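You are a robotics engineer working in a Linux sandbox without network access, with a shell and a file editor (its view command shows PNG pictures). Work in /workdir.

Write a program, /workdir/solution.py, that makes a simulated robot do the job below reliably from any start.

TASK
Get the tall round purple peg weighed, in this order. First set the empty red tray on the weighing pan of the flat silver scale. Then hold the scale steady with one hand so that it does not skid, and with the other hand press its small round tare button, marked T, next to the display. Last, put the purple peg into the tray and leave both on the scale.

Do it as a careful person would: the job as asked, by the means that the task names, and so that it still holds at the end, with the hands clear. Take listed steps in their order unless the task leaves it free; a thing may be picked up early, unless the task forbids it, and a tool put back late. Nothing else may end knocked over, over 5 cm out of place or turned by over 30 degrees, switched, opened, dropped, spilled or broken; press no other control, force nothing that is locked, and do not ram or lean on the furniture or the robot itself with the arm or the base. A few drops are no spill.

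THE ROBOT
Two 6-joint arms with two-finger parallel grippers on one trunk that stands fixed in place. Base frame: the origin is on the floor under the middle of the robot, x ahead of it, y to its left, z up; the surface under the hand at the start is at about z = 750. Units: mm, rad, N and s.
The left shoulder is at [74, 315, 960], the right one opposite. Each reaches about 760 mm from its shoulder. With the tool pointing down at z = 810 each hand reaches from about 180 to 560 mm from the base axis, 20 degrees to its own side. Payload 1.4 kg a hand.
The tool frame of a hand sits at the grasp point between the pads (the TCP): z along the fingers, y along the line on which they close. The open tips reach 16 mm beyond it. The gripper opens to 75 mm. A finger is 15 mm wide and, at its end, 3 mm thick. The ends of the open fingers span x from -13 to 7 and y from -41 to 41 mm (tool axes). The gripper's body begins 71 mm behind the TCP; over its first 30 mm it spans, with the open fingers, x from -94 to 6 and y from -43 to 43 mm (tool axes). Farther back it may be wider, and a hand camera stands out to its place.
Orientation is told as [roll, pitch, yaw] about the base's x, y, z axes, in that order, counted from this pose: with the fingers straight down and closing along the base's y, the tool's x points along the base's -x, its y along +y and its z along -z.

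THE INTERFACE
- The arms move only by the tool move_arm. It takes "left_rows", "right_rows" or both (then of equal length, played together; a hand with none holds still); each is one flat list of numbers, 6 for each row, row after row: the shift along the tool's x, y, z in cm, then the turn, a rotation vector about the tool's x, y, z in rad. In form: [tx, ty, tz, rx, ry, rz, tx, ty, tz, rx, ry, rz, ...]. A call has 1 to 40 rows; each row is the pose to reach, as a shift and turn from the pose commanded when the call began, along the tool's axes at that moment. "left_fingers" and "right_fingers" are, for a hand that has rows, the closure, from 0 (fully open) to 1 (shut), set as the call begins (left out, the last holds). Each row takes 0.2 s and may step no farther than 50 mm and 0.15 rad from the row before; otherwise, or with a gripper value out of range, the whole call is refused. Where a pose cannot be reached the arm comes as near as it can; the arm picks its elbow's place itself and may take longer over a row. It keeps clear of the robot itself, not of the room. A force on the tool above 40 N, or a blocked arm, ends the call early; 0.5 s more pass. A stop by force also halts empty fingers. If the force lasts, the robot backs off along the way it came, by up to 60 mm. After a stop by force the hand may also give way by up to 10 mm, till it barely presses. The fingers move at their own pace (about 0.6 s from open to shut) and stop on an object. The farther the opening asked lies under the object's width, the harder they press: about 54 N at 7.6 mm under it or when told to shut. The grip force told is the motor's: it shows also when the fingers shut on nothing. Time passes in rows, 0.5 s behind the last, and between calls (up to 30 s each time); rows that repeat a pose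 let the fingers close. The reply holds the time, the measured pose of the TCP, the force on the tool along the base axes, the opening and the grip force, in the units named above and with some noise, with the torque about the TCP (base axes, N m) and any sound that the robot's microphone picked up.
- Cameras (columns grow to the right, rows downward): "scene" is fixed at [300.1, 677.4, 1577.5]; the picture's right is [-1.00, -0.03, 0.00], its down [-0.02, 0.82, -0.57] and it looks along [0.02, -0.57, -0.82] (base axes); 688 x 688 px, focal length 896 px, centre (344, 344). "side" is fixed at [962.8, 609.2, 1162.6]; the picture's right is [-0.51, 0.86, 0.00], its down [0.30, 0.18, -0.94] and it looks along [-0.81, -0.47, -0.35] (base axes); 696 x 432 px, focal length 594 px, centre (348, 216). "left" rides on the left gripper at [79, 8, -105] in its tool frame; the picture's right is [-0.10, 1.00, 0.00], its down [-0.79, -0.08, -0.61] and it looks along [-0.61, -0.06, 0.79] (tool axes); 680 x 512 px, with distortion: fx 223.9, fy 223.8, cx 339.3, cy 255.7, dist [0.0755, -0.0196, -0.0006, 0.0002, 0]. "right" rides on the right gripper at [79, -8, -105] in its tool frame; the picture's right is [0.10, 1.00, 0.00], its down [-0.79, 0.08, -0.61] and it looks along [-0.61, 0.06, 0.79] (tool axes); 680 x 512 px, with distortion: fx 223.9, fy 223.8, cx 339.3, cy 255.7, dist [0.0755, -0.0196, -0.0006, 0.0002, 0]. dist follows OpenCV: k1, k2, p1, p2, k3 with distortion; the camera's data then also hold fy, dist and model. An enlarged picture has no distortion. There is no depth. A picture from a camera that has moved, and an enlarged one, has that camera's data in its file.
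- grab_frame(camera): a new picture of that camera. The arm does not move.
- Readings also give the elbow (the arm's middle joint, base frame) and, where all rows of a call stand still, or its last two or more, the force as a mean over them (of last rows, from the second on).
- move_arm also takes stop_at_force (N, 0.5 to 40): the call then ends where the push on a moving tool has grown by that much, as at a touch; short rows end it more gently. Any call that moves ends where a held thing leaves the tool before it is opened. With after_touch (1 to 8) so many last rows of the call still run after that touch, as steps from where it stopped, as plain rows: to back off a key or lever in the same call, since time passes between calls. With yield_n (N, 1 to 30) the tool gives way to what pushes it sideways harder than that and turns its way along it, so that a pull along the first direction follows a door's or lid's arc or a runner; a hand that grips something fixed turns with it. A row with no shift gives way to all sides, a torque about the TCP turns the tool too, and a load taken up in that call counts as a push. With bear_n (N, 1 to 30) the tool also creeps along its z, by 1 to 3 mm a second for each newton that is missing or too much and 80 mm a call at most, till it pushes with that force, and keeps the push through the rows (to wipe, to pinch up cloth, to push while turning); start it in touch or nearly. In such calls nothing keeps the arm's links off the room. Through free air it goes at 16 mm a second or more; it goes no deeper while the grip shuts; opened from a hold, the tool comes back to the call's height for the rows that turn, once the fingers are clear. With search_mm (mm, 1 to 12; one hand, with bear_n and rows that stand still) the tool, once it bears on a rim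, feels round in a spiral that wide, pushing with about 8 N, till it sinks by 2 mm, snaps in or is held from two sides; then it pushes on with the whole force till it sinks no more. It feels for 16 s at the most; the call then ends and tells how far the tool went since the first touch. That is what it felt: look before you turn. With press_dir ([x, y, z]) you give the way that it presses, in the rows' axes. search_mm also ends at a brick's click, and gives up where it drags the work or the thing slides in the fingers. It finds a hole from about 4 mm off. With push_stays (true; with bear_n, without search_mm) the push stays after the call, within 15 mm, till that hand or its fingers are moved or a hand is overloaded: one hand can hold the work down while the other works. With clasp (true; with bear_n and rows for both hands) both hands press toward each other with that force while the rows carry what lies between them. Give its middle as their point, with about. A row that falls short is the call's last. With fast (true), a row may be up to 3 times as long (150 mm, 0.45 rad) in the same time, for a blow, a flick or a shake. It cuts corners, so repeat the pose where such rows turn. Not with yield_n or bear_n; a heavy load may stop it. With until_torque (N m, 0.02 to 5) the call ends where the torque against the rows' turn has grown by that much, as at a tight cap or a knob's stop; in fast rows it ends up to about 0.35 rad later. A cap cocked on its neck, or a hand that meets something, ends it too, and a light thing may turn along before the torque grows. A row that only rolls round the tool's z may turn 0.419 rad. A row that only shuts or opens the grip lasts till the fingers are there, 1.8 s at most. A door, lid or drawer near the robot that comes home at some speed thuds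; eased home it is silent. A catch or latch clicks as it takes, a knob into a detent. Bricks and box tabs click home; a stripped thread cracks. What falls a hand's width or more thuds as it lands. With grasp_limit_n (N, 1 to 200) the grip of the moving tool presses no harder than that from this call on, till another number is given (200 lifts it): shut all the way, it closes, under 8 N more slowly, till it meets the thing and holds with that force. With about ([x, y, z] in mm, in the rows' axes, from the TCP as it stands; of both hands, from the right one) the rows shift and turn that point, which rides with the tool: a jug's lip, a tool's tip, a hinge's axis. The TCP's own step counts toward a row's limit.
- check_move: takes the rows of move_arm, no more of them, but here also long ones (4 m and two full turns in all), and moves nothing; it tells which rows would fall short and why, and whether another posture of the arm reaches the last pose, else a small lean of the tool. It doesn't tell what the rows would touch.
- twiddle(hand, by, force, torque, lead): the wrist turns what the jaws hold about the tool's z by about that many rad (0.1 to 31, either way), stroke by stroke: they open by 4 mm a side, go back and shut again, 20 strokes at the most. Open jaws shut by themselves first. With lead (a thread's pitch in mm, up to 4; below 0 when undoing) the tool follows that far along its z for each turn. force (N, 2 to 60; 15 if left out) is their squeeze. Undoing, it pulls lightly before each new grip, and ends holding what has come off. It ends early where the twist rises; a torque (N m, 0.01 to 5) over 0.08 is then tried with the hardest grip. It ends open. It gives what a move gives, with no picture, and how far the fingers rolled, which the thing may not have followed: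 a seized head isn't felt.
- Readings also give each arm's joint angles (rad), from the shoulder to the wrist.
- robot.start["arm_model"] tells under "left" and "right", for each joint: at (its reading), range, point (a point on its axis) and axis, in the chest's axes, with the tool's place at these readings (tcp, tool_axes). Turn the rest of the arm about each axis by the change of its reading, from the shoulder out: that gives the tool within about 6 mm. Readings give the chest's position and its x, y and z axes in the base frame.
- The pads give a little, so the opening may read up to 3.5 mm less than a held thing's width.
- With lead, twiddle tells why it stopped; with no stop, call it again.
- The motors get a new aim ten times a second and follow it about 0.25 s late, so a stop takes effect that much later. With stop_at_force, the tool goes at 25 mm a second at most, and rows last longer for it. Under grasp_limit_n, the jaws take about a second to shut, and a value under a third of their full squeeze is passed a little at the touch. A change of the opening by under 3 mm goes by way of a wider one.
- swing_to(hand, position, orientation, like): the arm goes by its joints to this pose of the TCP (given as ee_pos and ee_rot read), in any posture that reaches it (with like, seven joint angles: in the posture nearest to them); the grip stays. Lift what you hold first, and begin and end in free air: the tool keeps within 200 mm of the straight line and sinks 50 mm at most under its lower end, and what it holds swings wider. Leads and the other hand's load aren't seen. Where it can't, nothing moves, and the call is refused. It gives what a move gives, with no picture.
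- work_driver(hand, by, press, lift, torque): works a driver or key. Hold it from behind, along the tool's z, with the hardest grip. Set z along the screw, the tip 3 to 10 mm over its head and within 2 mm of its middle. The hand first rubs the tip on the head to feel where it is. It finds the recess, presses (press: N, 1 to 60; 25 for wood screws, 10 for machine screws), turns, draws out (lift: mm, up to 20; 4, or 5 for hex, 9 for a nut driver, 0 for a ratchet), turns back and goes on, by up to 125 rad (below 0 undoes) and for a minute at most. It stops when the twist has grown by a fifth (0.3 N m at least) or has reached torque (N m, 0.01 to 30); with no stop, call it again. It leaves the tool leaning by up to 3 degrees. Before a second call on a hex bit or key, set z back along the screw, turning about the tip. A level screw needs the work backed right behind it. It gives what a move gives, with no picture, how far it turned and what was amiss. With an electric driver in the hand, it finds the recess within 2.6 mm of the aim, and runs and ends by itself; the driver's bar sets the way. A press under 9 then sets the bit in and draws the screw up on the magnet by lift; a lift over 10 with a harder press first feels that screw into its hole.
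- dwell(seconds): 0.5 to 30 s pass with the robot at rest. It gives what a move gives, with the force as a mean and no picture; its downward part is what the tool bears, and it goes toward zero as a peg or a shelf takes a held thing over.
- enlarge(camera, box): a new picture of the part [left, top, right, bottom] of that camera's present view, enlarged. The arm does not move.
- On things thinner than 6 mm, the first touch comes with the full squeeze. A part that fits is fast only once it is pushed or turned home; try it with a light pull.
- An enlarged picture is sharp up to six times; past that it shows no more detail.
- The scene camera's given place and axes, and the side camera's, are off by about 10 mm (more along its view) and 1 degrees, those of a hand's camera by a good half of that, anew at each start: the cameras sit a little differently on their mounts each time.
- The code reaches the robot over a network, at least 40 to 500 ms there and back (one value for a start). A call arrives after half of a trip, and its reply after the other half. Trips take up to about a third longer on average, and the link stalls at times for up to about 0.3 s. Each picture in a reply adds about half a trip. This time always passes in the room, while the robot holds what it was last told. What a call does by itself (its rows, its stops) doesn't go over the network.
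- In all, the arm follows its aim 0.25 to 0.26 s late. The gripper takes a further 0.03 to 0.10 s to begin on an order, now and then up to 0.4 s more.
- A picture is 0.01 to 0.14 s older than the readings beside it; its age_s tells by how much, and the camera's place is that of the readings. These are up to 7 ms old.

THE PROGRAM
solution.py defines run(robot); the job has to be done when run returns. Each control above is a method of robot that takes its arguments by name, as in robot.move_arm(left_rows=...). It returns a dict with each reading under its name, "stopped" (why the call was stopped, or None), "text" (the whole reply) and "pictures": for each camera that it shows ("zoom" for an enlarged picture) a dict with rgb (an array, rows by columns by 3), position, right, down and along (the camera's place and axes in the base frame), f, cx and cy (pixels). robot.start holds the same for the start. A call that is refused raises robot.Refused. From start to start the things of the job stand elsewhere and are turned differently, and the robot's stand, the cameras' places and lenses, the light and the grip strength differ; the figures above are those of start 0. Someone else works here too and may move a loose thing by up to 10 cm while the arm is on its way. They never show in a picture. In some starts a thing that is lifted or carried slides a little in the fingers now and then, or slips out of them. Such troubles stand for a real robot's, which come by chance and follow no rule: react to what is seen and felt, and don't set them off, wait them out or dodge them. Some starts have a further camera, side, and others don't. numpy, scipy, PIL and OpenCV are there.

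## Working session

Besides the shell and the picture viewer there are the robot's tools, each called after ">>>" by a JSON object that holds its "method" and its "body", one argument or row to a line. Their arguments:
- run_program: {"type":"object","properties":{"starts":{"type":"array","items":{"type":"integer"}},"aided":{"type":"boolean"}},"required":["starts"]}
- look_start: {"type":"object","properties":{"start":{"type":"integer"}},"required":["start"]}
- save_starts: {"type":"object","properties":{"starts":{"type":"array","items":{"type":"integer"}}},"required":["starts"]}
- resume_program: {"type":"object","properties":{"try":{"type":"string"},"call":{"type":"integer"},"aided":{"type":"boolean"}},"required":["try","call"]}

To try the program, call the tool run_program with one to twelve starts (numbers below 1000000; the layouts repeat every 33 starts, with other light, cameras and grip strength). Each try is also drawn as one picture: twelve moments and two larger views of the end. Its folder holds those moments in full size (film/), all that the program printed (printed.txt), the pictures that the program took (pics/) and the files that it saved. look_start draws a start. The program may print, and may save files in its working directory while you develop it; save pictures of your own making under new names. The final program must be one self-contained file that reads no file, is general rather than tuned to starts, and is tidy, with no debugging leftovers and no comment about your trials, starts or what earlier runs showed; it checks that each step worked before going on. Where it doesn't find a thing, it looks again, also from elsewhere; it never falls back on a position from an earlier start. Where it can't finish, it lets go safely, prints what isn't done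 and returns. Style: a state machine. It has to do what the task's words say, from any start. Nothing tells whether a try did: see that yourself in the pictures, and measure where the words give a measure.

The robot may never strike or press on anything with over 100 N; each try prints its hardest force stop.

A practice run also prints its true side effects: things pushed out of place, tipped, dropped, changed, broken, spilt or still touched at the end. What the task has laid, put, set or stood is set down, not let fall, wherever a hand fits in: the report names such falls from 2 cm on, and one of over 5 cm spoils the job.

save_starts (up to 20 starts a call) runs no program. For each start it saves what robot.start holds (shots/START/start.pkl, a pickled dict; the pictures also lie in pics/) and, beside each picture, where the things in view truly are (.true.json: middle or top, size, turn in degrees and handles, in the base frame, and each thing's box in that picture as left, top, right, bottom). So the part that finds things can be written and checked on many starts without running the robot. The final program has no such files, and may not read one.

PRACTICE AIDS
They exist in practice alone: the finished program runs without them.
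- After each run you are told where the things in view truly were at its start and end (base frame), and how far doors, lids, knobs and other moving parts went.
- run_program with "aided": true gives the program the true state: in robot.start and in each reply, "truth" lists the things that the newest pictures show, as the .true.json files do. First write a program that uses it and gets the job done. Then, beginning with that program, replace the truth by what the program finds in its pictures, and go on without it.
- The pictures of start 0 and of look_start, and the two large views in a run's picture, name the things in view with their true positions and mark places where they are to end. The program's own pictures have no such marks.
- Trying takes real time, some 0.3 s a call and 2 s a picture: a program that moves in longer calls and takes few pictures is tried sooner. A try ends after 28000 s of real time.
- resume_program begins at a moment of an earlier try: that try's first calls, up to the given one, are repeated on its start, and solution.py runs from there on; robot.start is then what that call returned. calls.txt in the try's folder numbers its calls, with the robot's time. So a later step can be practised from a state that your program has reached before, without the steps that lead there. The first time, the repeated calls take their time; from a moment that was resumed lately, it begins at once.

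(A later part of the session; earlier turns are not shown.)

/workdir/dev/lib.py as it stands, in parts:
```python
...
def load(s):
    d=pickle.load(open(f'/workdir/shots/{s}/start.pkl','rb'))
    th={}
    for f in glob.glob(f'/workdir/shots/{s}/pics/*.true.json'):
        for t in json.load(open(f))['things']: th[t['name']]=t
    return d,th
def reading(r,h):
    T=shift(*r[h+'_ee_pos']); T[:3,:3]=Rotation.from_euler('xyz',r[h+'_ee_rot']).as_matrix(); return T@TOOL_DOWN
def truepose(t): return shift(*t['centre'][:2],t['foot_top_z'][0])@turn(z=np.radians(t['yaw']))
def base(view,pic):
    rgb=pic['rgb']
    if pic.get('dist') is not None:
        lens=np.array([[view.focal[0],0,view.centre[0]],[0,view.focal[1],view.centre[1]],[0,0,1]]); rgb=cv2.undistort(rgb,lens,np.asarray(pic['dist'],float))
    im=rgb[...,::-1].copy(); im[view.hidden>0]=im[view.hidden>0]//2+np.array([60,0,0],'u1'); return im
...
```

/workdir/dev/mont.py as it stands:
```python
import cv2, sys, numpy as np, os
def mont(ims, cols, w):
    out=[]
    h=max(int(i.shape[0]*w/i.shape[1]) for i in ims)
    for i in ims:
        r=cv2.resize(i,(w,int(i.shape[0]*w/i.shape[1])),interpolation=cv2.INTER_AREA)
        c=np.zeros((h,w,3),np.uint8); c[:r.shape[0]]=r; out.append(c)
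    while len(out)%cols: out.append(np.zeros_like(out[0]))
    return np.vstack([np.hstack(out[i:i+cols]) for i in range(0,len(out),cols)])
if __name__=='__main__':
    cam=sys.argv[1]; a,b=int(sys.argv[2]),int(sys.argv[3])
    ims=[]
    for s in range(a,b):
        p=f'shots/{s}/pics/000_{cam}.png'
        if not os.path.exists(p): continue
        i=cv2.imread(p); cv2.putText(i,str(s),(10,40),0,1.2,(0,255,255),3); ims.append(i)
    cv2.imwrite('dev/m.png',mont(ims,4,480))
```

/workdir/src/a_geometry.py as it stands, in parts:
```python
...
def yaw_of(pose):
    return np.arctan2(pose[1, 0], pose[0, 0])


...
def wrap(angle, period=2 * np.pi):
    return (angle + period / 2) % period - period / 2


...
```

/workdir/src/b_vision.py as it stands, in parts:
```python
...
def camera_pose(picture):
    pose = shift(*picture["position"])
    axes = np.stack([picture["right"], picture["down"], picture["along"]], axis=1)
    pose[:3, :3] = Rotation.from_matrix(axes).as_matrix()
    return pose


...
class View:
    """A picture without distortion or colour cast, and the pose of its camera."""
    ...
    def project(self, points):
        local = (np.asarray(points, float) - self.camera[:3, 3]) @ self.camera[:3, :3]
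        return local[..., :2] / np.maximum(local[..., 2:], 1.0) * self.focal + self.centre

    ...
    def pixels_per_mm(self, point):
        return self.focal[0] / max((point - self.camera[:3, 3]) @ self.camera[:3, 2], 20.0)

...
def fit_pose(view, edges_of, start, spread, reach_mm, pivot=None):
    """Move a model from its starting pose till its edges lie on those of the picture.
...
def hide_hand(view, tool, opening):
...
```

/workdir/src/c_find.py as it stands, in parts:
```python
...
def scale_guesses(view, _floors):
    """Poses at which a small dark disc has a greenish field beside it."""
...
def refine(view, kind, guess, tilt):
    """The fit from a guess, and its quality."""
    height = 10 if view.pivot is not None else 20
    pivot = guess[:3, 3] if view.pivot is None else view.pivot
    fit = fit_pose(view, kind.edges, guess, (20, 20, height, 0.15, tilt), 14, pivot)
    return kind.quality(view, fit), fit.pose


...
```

```bash
cd /workdir; ls -la . src dev; cat src/a_geometry.py; cat src/b_vision.py
```

```text
.:
total 36
drwxr-xr-x  8 agent agent 4096 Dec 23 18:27 .
drwxr-xr-x 22 root  root  4096 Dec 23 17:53 ..
drwxr-xr-x  2 agent agent 4096 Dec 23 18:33 dev
drwxr-xr-x  2 agent agent 4096 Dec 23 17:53 pics
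drwxr-xr-x  8 agent agent 4096 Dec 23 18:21 runs
drwxr-xr-x 42 agent agent 4096 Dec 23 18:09 shots
-rw-r--r--  1 agent agent 3063 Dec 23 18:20 solution.py
drwxr-xr-x  2 agent agent 4096 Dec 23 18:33 src
drwxr-xr-x  3 agent agent 4096 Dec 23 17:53 start0

dev:
total 13776
drwxr-xr-x 2 agent agent    4096 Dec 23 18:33 .
drwxr-xr-x 8 agent agent    4096 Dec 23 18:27 ..
-rw-r--r-- 1 agent agent     411 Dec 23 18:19 common.py
-rw-r--r-- 1 agent agent    1279 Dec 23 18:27 lib.py
-rw-r--r-- 1 agent agent 2554874 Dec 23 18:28 m.png
-rw-r--r-- 1 agent agent 3725439 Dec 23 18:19 m0.png
-rw-r--r-- 1 agent agent 4039808 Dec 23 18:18 m1.png
-rw-r--r-- 1 agent agent 3708444 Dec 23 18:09 m2.png
-rw-r--r-- 1 agent agent     775 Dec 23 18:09 mont.py
-rw-r--r-- 1 agent agent     370 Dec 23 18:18 showlog.py
-rw-r--r-- 1 agent agent     964 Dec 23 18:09 summ.py
-rw-r--r-- 1 agent agent     715 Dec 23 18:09 summ2.py
-rw-r--r-- 1 agent agent     444 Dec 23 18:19 t1.py
-rw-r--r-- 1 agent agent     411 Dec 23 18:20 t2.py
-rw-r--r-- 1 agent agent     866 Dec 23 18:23 t3.py
-rw-r--r-- 1 agent agent    1184 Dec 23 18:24 t4.py
-rw-r--r-- 1 agent agent    1829 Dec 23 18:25 t5.py
-rw-r--r-- 1 agent agent     737 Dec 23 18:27 t6.py
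-rw-r--r-- 1 agent agent    1345 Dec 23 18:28 t7.py
-rw-r--r-- 1 agent agent    2729 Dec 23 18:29 t8.py
-rw-r--r-- 1 agent agent    1416 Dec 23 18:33 t9.py

src:
total 32
drwxr-xr-x 2 agent agent  4096 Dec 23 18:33 .
drwxr-xr-x 8 agent agent  4096 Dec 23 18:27 ..
-rw-r--r-- 1 agent agent  2866 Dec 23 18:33 a_geometry.py
-rw-r--r-- 1 agent agent 10101 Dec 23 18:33 b_vision.py
-rw-r--r-- 1 agent agent  6590 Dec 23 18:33 c_find.py
"""Weigh the purple peg: tray on the scale, tare while holding the scale, peg into the tray.

Lengths are in mm, angles in rad, forces in N.  A pose is a 4 x 4 matrix.  The frame of a
thing has its origin in the middle of its underside and its z upward.
"""
from collections import namedtuple
from itertools import product

import cv2
import numpy as np
from numpy.linalg import inv, norm
from scipy.spatial.transform import Rotation

TABLE_Z = 750.0
SCALE_SIZE = (170.0, 220.0, 18.0)       # x runs along the display, y away from its reader
DISPLAY_AT, DISPLAY_SIZE = (0.0, -86.0), (60.0, 24.0)
BUTTON_AT, BUTTON_RADIUS, BUTTON_TOP = (55.0, -86.0), 9.0, 20.5
PAN_AT, PAN_SIZE = (0.0, 18.0), (146.0, 140.0)
TRAY_SIZE, TRAY_WALL = (150.0, 100.0, 28.0), 2.4
PEG_RADIUS, PEG_LENGTH = 14.0, 70.0
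TIP_Z, FULL_OPENING = 16.0, 75.0

# ---------------------------------------------------------------------------- geometry

TOOL_DOWN = np.diag([-1.0, 1.0, -1.0, 1.0])


def shift(x=0.0, y=0.0, z=0.0):
    pose = np.eye(4)
    pose[:3, 3] = x, y, z
    return pose


def turn(x=0.0, y=0.0, z=0.0):
    """The turn by this rotation vector."""
    pose = np.eye(4)
    pose[:3, :3] = cv2.Rodrigues(np.array([x, y, z], float))[0]
    return pose


def about(point, motion):
    return shift(*point) @ motion @ shift(*-np.asarray(point))


def apply(pose, points):
    return np.asarray(points, float) @ pose[:3, :3].T + pose[:3, 3]


def rotvec(pose):
    return Rotation.from_matrix(pose[:3, :3]).as_rotvec()


def yaw_of(pose):
    return np.arctan2(pose[1, 0], pose[0, 0])


def lean_of(pose):
    return np.arccos(np.clip(pose[2, 2], -1, 1))


def levelling(pose):
    """The least turn that sets the z axis of the pose upright."""
    axis = np.cross(pose[:3, 2], [0, 0, 1])
    return turn(*axis * lean_of(pose) / max(norm(axis), 1e-9))


def wrap(angle, period=2 * np.pi):
    return (angle + period / 2) % period - period / 2


def ring(length, width, radius, z, at=(0.0, 0.0)):
    """The corners of a rounded rectangle, anticlockwise."""
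    arc = np.linspace(0, np.pi / 2, 7)
    points = [(at[0] + sx * (length / 2 - radius) + radius * np.cos(a + k * np.pi / 2),
               at[1] + sy * (width / 2 - radius) + radius * np.sin(a + k * np.pi / 2), z)
              for k, (sx, sy) in enumerate([(1, 1), (-1, 1), (-1, -1), (1, -1)]) for a in arc]
    return np.array(points)


def along_line(corners, step, closed=True):
    """Evenly spaced points of a polygon, and its direction at each."""
    corners = np.vstack([corners, corners[:1]]) if closed else np.asarray(corners, float)
    way = np.r_[0, np.cumsum(norm(np.diff(corners, axis=0), axis=1))]
    marks = np.arange(step / 2, way[-1], step)

    def at(distances):
        return np.stack([np.interp(distances, way, c) for c in corners.T], axis=1)

    return at(marks), at(marks + 0.4) - at(marks - 0.4)


# ---------------------------------------------------------------------------- pictures

def camera_pose(picture):
    pose = shift(*picture["position"])
    axes = np.stack([picture["right"], picture["down"], picture["along"]], axis=1)
    pose[:3, :3] = Rotation.from_matrix(axes).as_matrix()
    return pose


def white_of(rgb):
    """The colour of the bright grey table in a picture."""
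    pixels = rgb[::4, ::4].reshape(-1, 3).astype(np.float32)
    top = pixels.max(axis=1)
    grey = (top < 250) & (pixels.min(axis=1) > 0.7 * top)
    if grey.sum() < 100:
        return np.full(3, 180, np.float32)
    return np.median(pixels[grey & (top >= np.median(top[grey]))], axis=0)


class View:
    """A picture without distortion or colour cast, and the pose of its camera."""

    def __init__(self, picture, camera=None):
        rgb = np.ascontiguousarray(picture["rgb"])
        self.camera = camera_pose(picture) if camera is None else camera
        self.focal = np.array([picture["f"], picture.get("fy", picture["f"])], float)
        self.centre = np.array([picture["cx"], picture["cy"]], float)
        if picture.get("dist") is not None:
            lens = np.array([[self.focal[0], 0, self.centre[0]],
                             [0, self.focal[1], self.centre[1]], [0, 0, 1]])
            rgb = cv2.undistort(rgb, lens, np.asarray(picture["dist"], float))
        self.hidden = (rgb.max(axis=2) == 0).astype(np.uint8)
        self.pivot = None                   # a hand's picture may be tilted about this point
        image = cv2.GaussianBlur(rgb.astype(np.float32) / white_of(rgb), (0, 0), 0.8)
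        r, g, b = cv2.split(image)
        excess, blueness = (r - g) / (r + 0.03), (b - g) / np.maximum(r - g, 0.02)
        self.grey = (r + g + b) / 3
        self.dark, self.red, self.purple = -r, r - g, 4 * (b - g) - r / 2
        self.green = (g - (r + b) / 2) / (self.grey + 0.1)
        self.is_red = (excess > 0.3) & (np.abs(blueness) < 0.2)
        self.is_purple = (excess > 0.2) & (blueness > 0.2) & (blueness < 0.9)

    def project(self, points):
        local = (np.asarray(points, float) - self.camera[:3, 3]) @ self.camera[:3, :3]
        return local[..., :2] / np.maximum(local[..., 2:], 1.0) * self.focal + self.centre

    def on_plane(self, pixels, z):
        """Where the rays of these pixels meet the level plane at that height."""
        flat = (np.atleast_2d(pixels) - self.centre) / self.focal
        rays = np.c_[flat, np.ones(len(flat))] @ self.camera[:3, :3].T
        eye = self.camera[:3, 3]
        return eye + rays * (z - eye[2]) / np.minimum(rays[:, 2:], -0.05)

    def pixels_per_mm(self, point):
        return self.focal[0] / max((point - self.camera[:3, 3]) @ self.camera[:3, 2], 20.0)

    def sample(self, layer, pixels, outside=0.0):
        pixels = np.clip(pixels, -1e4, 1e4).astype(np.float32)
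        return cv2.remap(layer, pixels[..., 0], pixels[..., 1], cv2.INTER_LINEAR,
                         borderValue=outside)

    def sees(self, pixels):
        return self.sample(self.hidden, pixels, outside=1) == 0

    def silhouette(self, points):
        mask = np.zeros_like(self.hidden)
        hull = cv2.convexHull(np.clip(self.project(points), -1e4, 1e4).astype(np.int32))
        return cv2.fillConvexPoly(mask, hull, 1)

    def hide(self, points, margin=3):
        """Leave out what lies behind the convex body with these corners."""
        self.hidden |= cv2.dilate(self.silhouette(points), np.ones((2 * margin + 1,) * 2))


# ---------------------------------------------------------------------------- edge fitting

# Points of a model's edge and its direction there.  Unless `signed` is false the layer is
# higher on the edge's inner side, which in the picture is to the left of that direction.
Edge = namedtuple("Edge", "points directions layer signed least_step weight")
Fit = namedtuple("Fit", "pose support seen")


def find_edge(view, edge, pose, reach):
    """For each point: its pixel, the outward normal, how far along that the edge lies,
    whether the point is in view and whether an edge was found."""
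    pixels = view.project(apply(pose, edge.points))
    ahead = view.project(apply(pose, edge.points + edge.directions)) - pixels
    ahead /= np.maximum(norm(ahead, axis=1, keepdims=True), 1e-9)
    normals = ahead[:, ::-1] * [-1, 1]
    steps = np.arange(-reach - 2, reach + 3)
    line = pixels[:, None] + normals[:, None] * steps[:, None]
    profile = np.mean([view.sample(edge.layer, line + k * ahead[:, None]) for k in (-1.5, 0, 1.5)],
                      axis=0)
    drop = (profile[:, :-4] + profile[:, 1:-3] - profile[:, 3:-1] - profile[:, 4:]) / 2
    drop = drop if edge.signed else np.abs(drop)
    clear = view.sees(line)
    drop = drop * (clear[:, :-4] & clear[:, 4:])
    peaks = np.zeros_like(drop)
    peaks[:, 1:-1] = drop[:, 1:-1] * (drop[:, 1:-1] >= np.maximum(drop[:, :-2], drop[:, 2:]))
    appeal = np.sqrt(np.maximum(peaks, 0)) * (1 - 0.5 * (steps[2:-2] / reach) ** 2)
    best = np.clip(appeal.argmax(axis=1), 1, 2 * reach - 1)
    rows = np.arange(len(best))
    before, top, after = (drop[rows, best + k] for k in (-1, 0, 1))
    fine = np.clip(0.5 * (after - before) / np.maximum(2 * top - before - after, 1e-6), -1, 1)
    visible = clear[:, reach] & clear[:, reach + 4]
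    found = visible & (peaks[rows, best] > edge.least_step)
    return pixels, normals, best - reach + fine, visible, found


def fit_pose(view, edges_of, start, spread, reach_mm, pivot=None):
    """Move a model from its starting pose till its edges lie on those of the picture.

    `spread` is how far the pose may be off: x, y, z, yaw, and tilt about the pivot."""
    origin = start[:3, 3]
    pivot = origin if pivot is None else pivot
    spread = np.array([*spread, spread[-1]], float)
    zoom = view.pixels_per_mm(origin)

    def posed(x):
        moved = shift(*x[:3] * spread[:3]) @ about(origin, turn(z=x[3] * spread[3])) @ start
        return about(pivot, turn(*x[4:] * spread[4:])) @ moved

    x = np.zeros(6)
    for share in (1, 1, 0.6, 0.4, 0.25, 0.15, 0.1):
        reach = int(max(4, 2 * zoom, share * reach_mm * zoom))
        parts = []
        for edge in edges_of(view, posed(x)):
            pixels, normals, gaps, _, found = find_edge(view, edge, posed(x), reach)
            parts.append(np.c_[edge.points, normals, (pixels * normals).sum(axis=1) + gaps,
                               np.full(len(gaps), edge.weight)][found])
        data = np.vstack(parts)
        if len(data) < 12:
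            return Fit(posed(x), [0.0] * len(parts), [0.0] * len(parts))

        def misses(x):
            return (view.project(apply(posed(x), data[:, :3])) * data[:, 3:5]).sum(axis=1) - data[:, 5]

        for softness in (0.5, 0.25, 0.15):
            miss = misses(x)
            slopes = np.stack([(misses(x + 1e-3 * e) - miss) / 1e-3 for e in np.eye(6)], axis=1)
            weights = data[:, 6] / (1 + (miss / max(0.7, softness * reach)) ** 2) / (0.3 * reach) ** 2
            x -= np.linalg.solve(slopes.T * weights @ slopes + np.eye(6),
                                 slopes.T * weights @ miss + x)
    support, seen = [], []
    for edge in edges_of(view, posed(x)):
        _, _, gaps, visible, found = find_edge(view, edge, posed(x), int(max(4, 3 * zoom)))
        good = found & (np.abs(gaps) < max(1.5, 1.2 * zoom))
        support.append(good.sum() / max(visible.sum(), 0.3 * len(visible)))
        seen.append(visible.mean())
    return Fit(posed(x), support, seen)


# ---------------------------------------------------------------------------- models

TRAY_CORNERS = np.vstack([ring(150, 100, 12, 27.5), ring(150, 100, 12, 24), ring(145, 95, 10, 3),
                          ring(140, 90, 8, 0)])
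PEG_CORNERS = np.vstack([ring(2 * r, 2 * r, r, z) for r, z in
                         ((PEG_RADIUS - 1, 0), (PEG_RADIUS, 1), (PEG_RADIUS, PEG_LENGTH - 1),
                          (PEG_RADIUS - 1, PEG_LENGTH))])
SCALE_RIM = along_line(ring(SCALE_SIZE[0] - 2, SCALE_SIZE[1] - 2, 19, SCALE_SIZE[2] - 0.7), 6)
DISPLAY_RIM = along_line(ring(*DISPLAY_SIZE, 0.1, SCALE_SIZE[2], DISPLAY_AT), 3)
BUTTON_CORNERS = np.vstack([ring(2 * BUTTON_RADIUS, 2 * BUTTON_RADIUS, BUTTON_RADIUS, z, BUTTON_AT)
                            for z in (SCALE_SIZE[2], BUTTON_TOP - 0.8)])
# One finger, measured from its inner face: the outer edge of its front, and its back edge.
FINGER_FRONT = np.array([(7, 1.4, 13.2), (7, 5.4, -10), (7, 12, -27.6), (7, 27, -56)])
FINGER_BACK = np.array([(5, 0, 15.8), (-4.5, 0, 15.8), (-18.4, 0, 0.9), (-60, 0, -45)])


def outline(view, pose, corners, step):
    """The contour of a convex body in this view."""
    hull = cv2.convexHull(view.project(apply(pose, corners)).astype(np.float32),
                          clockwise=True, returnPoints=False)
    return along_line(corners[hull[:, 0]], step)


def tray_edges(view, pose):
    return [Edge(*outline(view, pose, TRAY_CORNERS, 4), view.red, True, 0.06, 1.0)]


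def peg_edges(view, pose):
    return [Edge(*outline(view, pose, PEG_CORNERS, 2), view.purple, True, 0.08, 1.0)]


def scale_edges(view, pose):
    return [Edge(*SCALE_RIM, view.grey, False, 0.02, 0.4),
            Edge(*DISPLAY_RIM, view.green, True, 0.012, 1.0),
            Edge(*outline(view, pose, BUTTON_CORNERS, 2), -view.grey, True, 0.05, 1.5)]


def finger(points, side, opening):
    return (points + [0, opening / 2, 0]) * [1, side, 1]


def open_finger_edges(view, _pose):
    edges = []
    for side in (1, -1):
        contour = finger(np.vstack([FINGER_FRONT[2::-1], FINGER_BACK[:3]]), side, FULL_OPENING)
        edges.append(Edge(*along_line(contour[::side], 1.5, closed=False), view.dark, True, 0.08, 1.0))
    return edges


def hide_hand(view, tool, opening):
    for side in (1, -1):
        for k in range(3):
            piece = np.vstack([FINGER_FRONT[k:k + 2], FINGER_FRONT[k:k + 2] * [1, 0, 1],
                               FINGER_BACK[max(k - 1, 0):k + 2]])
            view.hide(apply(tool, finger(piece, side, opening)))
    view.hide(apply(tool, list(product((-90, 7), (-70, 70), (-56, -100)))))
```

```bash
cd /workdir; cat src/c_find.py; cat dev/lib.py; cat dev/t9.py; cat solution.py
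```

```text
# ---------------------------------------------------------------------------- finding things

WORK_AREA = (60, 860, -560, 680)        # least and greatest x and y


def top_view(view, z, step):
    """A level grid over the work area, and its pixels in the picture."""
    xs, ys = np.arange(*WORK_AREA[:2], step), np.arange(*WORK_AREA[2:], step)
    grid = np.stack([*np.meshgrid(xs, ys), np.full((len(ys), len(xs)), z)], axis=-1)
    return grid, view.project(grid)


def scale_guesses(view, _floors):
    """Poses at which a small dark disc has a greenish field beside it."""
    grid, pixels = top_view(view, TABLE_Z + SCALE_SIZE[2], 2)
    clear = view.sees(pixels)
    grey = cv2.blur(view.sample(view.grey, pixels), (2, 2))
    green = cv2.blur(view.sample(view.green, pixels), (2, 2)) * clear
    around = np.sort([np.roll(grey, np.rint([7 * np.sin(a), 7 * np.cos(a)]).astype(int), (0, 1))
                      for a in np.arange(8) * np.pi / 4], axis=0)[2]
    darkness = (around - cv2.blur(grey, (6, 6))) / (around + 0.1) * clear
    rows, columns = np.nonzero((darkness >= cv2.dilate(darkness, np.ones((7, 7)))) & (darkness > 0.06))
    yaws = np.arange(72) * np.pi / 36
    offset = complex(*DISPLAY_AT) - complex(*BUTTON_AT)
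    inside = offset + np.array([complex(x, y) for x in (-24, -19, 19, 24) for y in (-6, 0, 6)])
    outside = offset + np.array([complex(x, y) for x in (-20, 0, 20) for y in (-18, 18, 24)])
    guesses = []
    for k in np.argsort(-darkness[rows, columns])[:40]:
        spot = complex(columns[k], rows[k])
        inner, outer = (view.sample(green, np.stack([p.real, p.imag], axis=-1)) for p in
                        (spot + np.outer(np.exp(1j * yaws), q) / 2 for q in (inside, outside)))
        contrast = np.percentile(inner, 30, axis=1) - np.percentile(outer, 60, axis=1)
        contrast = np.convolve(np.tile(contrast, 3), np.ones(3) / 3, "same")[72:144]
        pose = (shift(*grid[rows[k], columns[k], :2], TABLE_Z) @ turn(z=yaws[contrast.argmax()])
                @ shift(-BUTTON_AT[0], -BUTTON_AT[1]))
        guesses.append((min(contrast.max(), 0.08) * darkness[rows[k], columns[k]] ** 0.5, pose))
    return [pose for score, pose in sorted(guesses, key=lambda g: -g[0])[:4] if score > 0]


def tray_guesses(view, floors):
    """The pose at which a rectangle of the tray's size best covers red and nothing else."""
    guesses = []
    for floor in floors:
        grid, pixels = top_view(view, floor + 0.7 * TRAY_SIZE[2], 5)
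        red = view.sample(view.is_red.astype(np.float32), pixels) * view.sees(pixels)
        bare = (view.sample(view.grey, pixels) > 0.45) * view.sees(pixels) * (1 - red)
        if red.sum() < 100:
            continue
        x, y = np.meshgrid(*[np.arange(-20, 21) * 5.0] * 2)
        best = (0, None)
        for yaw in np.arange(30) * np.pi / 30:
            shape = ((np.abs(x * np.cos(yaw) + y * np.sin(yaw)) < TRAY_SIZE[0] / 2)
                     & (np.abs(y * np.cos(yaw) - x * np.sin(yaw)) < TRAY_SIZE[1] / 2))
            cover = cv2.filter2D((red - bare).astype(np.float32), -1,
                                 cv2.blur(shape.astype(np.float32), (5, 5)))
            _, score, _, (column, row) = cv2.minMaxLoc(cover)
            if score > best[0]:
                best = (score, shift(*grid[row, column, :2], floor) @ turn(z=yaw))
        guesses += [best[1]] if best[0] > 100 else []
    return guesses


def lying_peg(middle, yaw):
    return shift(*middle) @ turn(z=yaw) @ turn(y=np.pi / 2) @ shift(z=-PEG_LENGTH / 2)


def peg_guesses(view, floors):
    """A standing and a lying pose for each purple patch that is large enough."""
    mask = cv2.morphologyEx(view.is_purple.astype(np.uint8), cv2.MORPH_OPEN, np.ones((3, 3)))
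    _, labels, stats, middles = cv2.connectedComponentsWithStats(mask)
    guesses = []
    for k in 1 + np.argsort(-stats[1:, cv2.CC_STAT_AREA])[:8]:
        for floor in floors:
            middle = view.on_plane(middles[k], floor + PEG_LENGTH / 2)[0]
            area = stats[k, cv2.CC_STAT_AREA] / view.pixels_per_mm(middle) ** 2
            if not (400 < area < 6000 and WORK_AREA[0] < middle[0] < WORK_AREA[1]
                    and WORK_AREA[2] < middle[1] < WORK_AREA[3]):
                continue
            spots = view.on_plane(np.argwhere(labels == k)[:, ::-1], floor + PEG_RADIUS)
            axis = np.linalg.eigh(np.cov(spots[:, :2].T))[1][:, 1]
            guesses += [shift(*middle[:2], floor),
                        lying_peg(spots.mean(axis=0), np.arctan2(axis[1], axis[0]))]
    return guesses


def filling(view, mask, corners, pose):
    """The share of a body's visible silhouette that the mask fills."""
    inside = (view.silhouette(apply(pose, corners)) > 0) & (view.hidden == 0)
    return (mask & inside).sum() / max(inside.sum(), 50)


def scale_quality(_view, fit):
    rim, display, button = fit.support
    return (rim + 1.25 * display + button) / 3 if rim > 0.3 else 0.0


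def tray_quality(view, fit):
    filled = filling(view, view.is_red | view.is_purple, TRAY_CORNERS, fit.pose)
    return fit.support[0] * min(1, filled / 0.75) * min(1, fit.seen[0] / 0.5)


def peg_quality(view, fit):
    filled = filling(view, view.is_purple, PEG_CORNERS, fit.pose)
    return fit.support[0] * min(1, filled / 0.75) * min(1, fit.seen[0] / 0.4)


# `good` is the quality from which a fit is believed; `sure` the one that ends the search.
Kind = namedtuple("Kind", "name corners edges guesses quality good sure")
SCALE = Kind("scale", ring(*SCALE_SIZE[:2], 20, SCALE_SIZE[2]), scale_edges, scale_guesses,
             scale_quality, 0.55, 0.8)
TRAY = Kind("tray", TRAY_CORNERS, tray_edges, tray_guesses, tray_quality, 0.65, 0.85)
PEG = Kind("peg", PEG_CORNERS, peg_edges, peg_guesses, peg_quality, 0.7, 0.9)


def refine(view, kind, guess, tilt):
    """The fit from a guess, and its quality."""
    height = 10 if view.pivot is not None else 20
    pivot = guess[:3, 3] if view.pivot is None else view.pivot
    fit = fit_pose(view, kind.edges, guess, (20, 20, height, 0.15, tilt), 14, pivot)
    return kind.quality(view, fit), fit.pose


def recognise(view, kind, floors, hint=None, tilt=0.05):
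    """The quality and the pose of the best match for a thing in this view, or None."""
    matches = [] if hint is None else [refine(view, kind, hint, tilt)]
    if not matches or matches[0][0] < kind.sure:
        matches += [refine(view, kind, guess, tilt) for guess in kind.guesses(view, floors)]
    matches = [match for match in matches if match[0] >= kind.good]
    return max(matches, key=lambda match: match[0], default=None)

import glob
for _f in sorted(glob.glob('/workdir/src/[a-y]_*.py')): exec(compile(open(_f).read(),_f,'exec'))
import pickle, json, sys
from mont import mont
np.set_printoptions(precision=2,suppress=True,linewidth=200)
def load(s):
    d=pickle.load(open(f'/workdir/shots/{s}/start.pkl','rb'))
    th={}
    for f in glob.glob(f'/workdir/shots/{s}/pics/*.true.json'):
        for t in json.load(open(f))['things']: th[t['name']]=t
    return d,th
def reading(r,h):
    T=shift(*r[h+'_ee_pos']); T[:3,:3]=Rotation.from_euler('xyz',r[h+'_ee_rot']).as_matrix(); return T@TOOL_DOWN
def truepose(t): return shift(*t['centre'][:2],t['foot_top_z'][0])@turn(z=np.radians(t['yaw']))
def base(view,pic):
    rgb=pic['rgb']
    if pic.get('dist') is not None:
        lens=np.array([[view.focal[0],0,view.centre[0]],[0,view.focal[1],view.centre[1]],[0,0,1]]); rgb=cv2.undistort(rgb,lens,np.asarray(pic['dist'],float))
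    im=rgb[...,::-1].copy(); im[view.hidden>0]=im[view.hidden>0]//2+np.array([60,0,0],'u1'); return im
def draw(im,view,edges_of,pose,col=(0,255,0),k=1):
    for e in edges_of(view,pose):
        for u in view.project(apply(pose,e.points)):
            if np.abs(u).max()<5000: cv2.circle(im,(int((u[0]+.5)*k*8-4),int((u[1]+.5)*k*8-4)),8,col,-1,cv2.LINE_AA,3)
    return im
from lib import *
import time
st={}
for s in range(int(sys.argv[1]),int(sys.argv[2])):
    d,th=load(s); line=[]
    for c,p in d['pictures'].items():
        v=View(p)
        if c in('left','right'):
            tool=reading(d,c); M=inv(tool)@camera_pose(p)
            f=fit_pose(View(p,M),open_finger_edges,np.eye(4),(6,6,6,0.01,0.01),14,M[:3,3])
            v=View(p,tool@inv(f.pose)@M); hide_hand(v,tool,75); v.pivot=tool[:3,3]
        for kind,n in((SCALE,'bench scale'),(TRAY,'sorting tray'),(PEG,'thick peg')):
            t0=time.time(); m=recognise(v,kind,[750.],tilt=0.05 if v.pivot is not None else 0.02); dt=time.time()-t0
            P=truepose(th[n]); S=st.setdefault((c,kind.name),[])
            if m is None: S.append([np.nan]*5+[dt]); continue
            mid=[0,0,35] if kind is PEG else [0,0,0]
            e=apply(m[1],mid)-apply(P,mid); dy=np.degrees(wrap(yaw_of(m[1])-yaw_of(P),2*np.pi if kind is SCALE else np.pi)) if kind is not PEG else 0
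            S.append([m[0],norm(e[:2]),abs(e[2]),abs(dy),np.degrees(lean_of(m[1])),dt])
            if norm(e[:2])>40 or abs(dy)>8 or lean_of(m[1])>0.15: print('BAD',s,c,kind.name,np.array(S[-1]),m[1][:3,3])
for k,S in st.items():
    S=np.array(S); print(k,'found',np.isfinite(S[:,0]).sum(),'/',len(S),'med',np.nanmedian(S,0),'max',np.nanmax(S,0),'minq',np.nanmin(S[:,0]).round(2), 'missing',np.where(np.isnan(S[:,0]))[0] if k[0]=='scene' else '')
import numpy as np, pickle, time
from scipy.spatial.transform import Rotation as Rot
R0=np.diag([-1.,1.,-1.])
def rot(rpy): return Rot.from_euler('xyz',rpy).as_matrix()@R0
def Rz(a): return Rot.from_euler('z',a).as_matrix()
def Rx(a): return Rot.from_euler('x',a).as_matrix()
def Ry(a): return Rot.from_euler('y',a).as_matrix()
def run(robot):
    LOG=[]
    S={'r':robot.start}
    def pic(tag,cam,box=None):
        r=robot.enlarge(camera=cam,box=box) if box else robot.grab_frame(camera=cam)
        LOG.append((tag,cam,box,list(r['pictures'].values())[0],S['r'],robot.start['truth']))
    def go(h,p,R,v=30,**k):
        r=S['r']; p0,Ra=np.array(r[h+'_ee_pos']),rot(r[h+'_ee_rot'])
        d=Ra.T@(np.array(p,float)-p0); w=Rot.from_matrix(Ra.T@R).as_rotvec()
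        n=int(max(np.linalg.norm(d)/v,np.linalg.norm(w)/0.12))+1
        rows=[float(x) for i in list(range(1,n+1))+[n,n] for x in list(d*i/n/10)+list(w*i/n)]
        S['r']=robot.move_arm(**{h+'_rows':rows},**k)
        print(h,np.round(p),S['r'][h+'_ee_pos'],[l for l in S['r']['text'].split('\n') if 'short' in l])
    T={t['name']:t for t in robot.start['truth']}
    tr,sc,pg=T['sorting tray'],T['bench scale'],T['thick peg']
    Z=np.array([0,0,1.])
    sy=np.radians(sc['yaw']); ty=np.radians((tr['yaw']+90)%180-90)
    def SP(x,y,z): return Rz(sy)@[x,y,0]+[*sc['centre'][:2],z]
    c=robot.start['pictures']['scene']
    for t,m in((sc,190),(tr,120),(pg,60)):
        d=np.array(t['centre'])-c['position']; z=d@c['along']; u=c['f']*(d@c['right'])/z+c['cx']; v=c['f']*(d@c['down'])/z+c['cy']; r=m*c['f']/z*0.8
        pic('scene '+t['name'],'scene',[int(max(0,u-r)),int(max(0,v-r)),int(min(688,u+r)),int(min(688,v+r))])
    FB=[220,170,460,350]; WB=[150,30,530,315]
    go('left',[300,450,900],R0); pic('open','left',FB); pic('open','left')
    go('left',[300,450,900],R0,left_fingers=1);go('left',[300,450,900],R0); pic('shut','left',FB)
    go('right',[330,-250,930],R0); pic('open','right',FB); pic('open','right')
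    go('right',[330,-250,930],R0,right_fingers=1);go('right',[330,-250,930],R0); pic('shut','right',FB)
    RS=Rz(sy+np.pi/2)@R0
    go('right',SP(20,-40,900),Ry(-0.3)@RS,right_fingers=0); pic('scale','right',WB)
    go('right',SP(55,-86,860),RS); pic('scale','right',WB)
    go('right',SP(55,-86,820),Rz(sy+np.pi/2)@Rx(0.3)@R0); pic('scale','right',WB)
    go('right',SP(40,-30,860),Rz(sy+np.pi/2+1)@Ry(-0.3)@R0); pic('scale','right',WB)
    go('right',np.array(pg['centre'])+110*Z,R0); pic('peg','right',WB)
    go('right',np.array(pg['centre'])+65*Z,R0); pic('peg','right',WB)
    go('right',[300,-300,920],R0)
    R=Rz(ty)@R0; g=np.array([*tr['centre'][:2],772])-48.5*R[:,1]
    go('left',g+110*Z,R,left_fingers=0); pic('tray','left',WB)
    go('left',g+55*Z,R); pic('tray','left',WB)
    go('left',g+110*Z,R)
    go('left',SP(-30,-30,880),Rz(sy)@Ry(-0.2)@R0); pic('scale','left',WB)
    go('left',SP(0,-30,830),Rz(sy)@R0); pic('scale','left',WB)
    go('left',SP(-60,-84,830),Rz(sy+np.pi/2)@Rx(-0.3)@R0); pic('scale','left',WB)
    pickle.dump(LOG,open('log.pkl','wb'))
```

```bash
cd /workdir/dev; cat > t10.py <<'EOF'
from lib import *
ims=[]
for s in range(int(sys.argv[1]),int(sys.argv[2])):
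    d,th=load(s); P=truepose(th['bench scale'])
    for c in sys.argv[3].split(','):
        if c not in d['pictures']: continue
        p=d['pictures'][c]; v=View(p)
        if c in('left','right'):
            tool=reading(d,c); M=inv(tool)@camera_pose(p)
            f=fit_pose(View(p,M),open_finger_edges,np.eye(4),(6,6,6,0.01,0.01),14,M[:3,3])
            v=View(p,tool@inv(f.pose)@M); hide_hand(v,tool,75); v.pivot=tool[:3,3]
        G=scale_guesses(v,[750])
        out=[]
        for g in G:
            q,po=refine(v,SCALE,g,0.03)
            out.append((round(norm((g-P)[:2,3])),round(np.degrees(wrap(yaw_of(g)-yaw_of(P)))),round(q,2),round(norm((po-P)[:2,3]))))
        f=fit_pose(v,scale_edges,P,(20,20,20,0.15,0.03),14)
        print(s,c,round(v.pixels_per_mm(P[:3,3]),2),out,np.round(f.support,2),np.round(f.seen,2))
        u=v.project(P[:3,3]); r=int(200*v.pixels_per_mm(P[:3,3]))
        im=base(v,p); im=cv2.copyMakeBorder(im,400,400,400,400,0); x,y=np.clip(u,0,680).astype(int)+400
        im=cv2.resize(im[y-r:y+r,x-r:x+r],(380,380)); cv2.putText(im,f'{s} {c}',(5,20),0,0.7,(0,255,255),2); ims.append(im)
while len(ims)%5: ims.append(ims[0]*0)
cv2.imwrite('m.png',np.vstack([np.hstack(ims[i:i+5]) for i in range(0,len(ims),5)]))
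EOF
python3 t10.py 0 20 scene
```

```text
0 scene 0.87 [(21, 1, np.float64(1.08), 11), (331, 96, 0.0, 326), (403, -144, 0.0, 398), (459, 151, 0.0, 459)] [0.98 1.   1.  ] [1. 1. 1.]
1 scene 0.83 [(9, 2, np.float64(1.06), 19), (279, -128, 0.0, 282), (265, -53, 0.0, 266), (471, 117, np.float64(0.51), 468)] [0.95 1.   1.  ] [1.   0.98 1.  ]
2 scene 1.03 [(57, 9, np.float64(1.08), 14), (301, 104, 0.0, 306), (318, -116, 0.0, 320), (304, -106, 0.0, 320)] [0.36 0.02 0.03] [1. 1. 1.]
3 scene 0.8 [(23, 0, np.float64(1.07), 2), (357, 75, 0.0, 359), (313, -110, 0.0, 312), (374, 130, 0.0, 375)] [0.95 1.   1.  ] [1. 1. 1.]
4 scene 0.76 [(333, -174, 0.0, 324), (593, 71, 0.0, 594), (321, 136, 0.0, 322), (19, -4, np.float64(1.08), 10)] [0.99 1.   1.  ] [1. 1. 1.]
5 scene 0.81 [(223, 110, 0.0, 229), (220, 110, np.float64(0.34), 213), (223, 110, 0.0, 230), (161, -155, 0.0, 155)] [0.24 0.   0.2 ] [1. 1. 1.]
6 scene 0.91 [(164, -98, 0.0, 161), (138, -103, 0.0, 147), (230, 82, 0.0, 221), (245, 87, 0.0, 244)] [0.52 0.57 0.3 ] [1. 1. 1.]
7 scene 1.09 [(217, -174, 0.0, 212), (17, 6, np.float64(1.04), 7), (170, 31, 0.0, 166), (369, -179, np.float64(0.44), 373)] [0.64 0.59 0.33] [1. 1. 1.]
8 scene 0.91 [(274, 123, 0.0, 274), (237, -137, 0.0, 235), (286, 48, 0.0, 287), (308, -42, 0.0, 300)] [0.81 0.95 1.  ] [1. 1. 1.]
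9 scene 0.93 [(338, -43, 0.0, 332), (238, 157, 0.0, 239), (14, 2, np.float64(1.05), 3), (272, -98, 0.0, 280)] [0.89 1.   1.  ] [1. 1. 1.]
10 scene 0.82 [(36, 1, np.float64(1.05), 40), (302, -94, 0.0, 301), (562, -79, 0.0, 552), (317, 141, 0.0, 316)] [0.33 0.27 0.53] [1. 1. 1.]
11 scene 1.06 [(304, 120, 0.0, 306), (225, -85, np.float64(0.33), 227), (228, -80, 0.0, 229), (224, 105, 0.0, 224)] [0.45 0.14 0.3 ] [1. 1. 1.]
12 scene 0.56 [(529, -100, np.float64(0.51), 525), (456, 150, 0.0, 453), (165, 110, np.float64(0.3), 167), (447, 150, np.float64(0.44), 450)] [0.39 0.2  0.  ] [1. 1. 1.]
13 scene 0.79 [(318, 158, 0.0, 314), (303, 148, 0.0, 305), (25, 3, np.float64(1.08), 22), (620, 103, 0.0, 619)] [1. 1. 1.] [1. 1. 1.]
14 scene 0.9 [(291, 158, 0.0, 280), (259, -102, 0.0, 264), (275, -112, np.float64(0.29), 289), (309, 78, 0.0, 306)] [0.93 1.   1.  ] [1. 1. 1.]
15 scene 0.92 [(315, -155, np.float64(0.3), 307), (195, 20, 0.0, 190), (206, 40, 0.0, 203), (209, 50, 0.0, 214)] [0.94 0.82 1.  ] [1. 1. 1.]
16 scene 0.86 [(231, 146, 0.0, 241), (261, -124, 0.0, 262), (10, 1, np.float64(1.05), 8), (339, -29, 0.0, 339)] [0.89 1.   1.  ] [1.   0.98 1.  ]
17 scene 0.75 [(311, 95, 0.0, 307), (316, -170, np.float64(0.3), 306), (297, -165, np.float64(0.29), 290), (285, -170, 0.0, 279)] [0.94 1.   1.  ] [1. 1. 1.]
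18 scene 0.7 [(279, -145, 0.0, 288), (311, -180, 0.0, 313), (10, 5, np.float64(1.06), 16), (288, -45, 0.0, 294)] [0.93 1.   1.  ] [1. 1. 1.]
19 scene 0.74 [(280, -65, 0.0, 275), (361, 145, 0.0, 364), (379, -55, 0.0, 393), (286, 30, 0.0, 282)] [0.97 0.79 1.  ] [1. 1. 1.]
```

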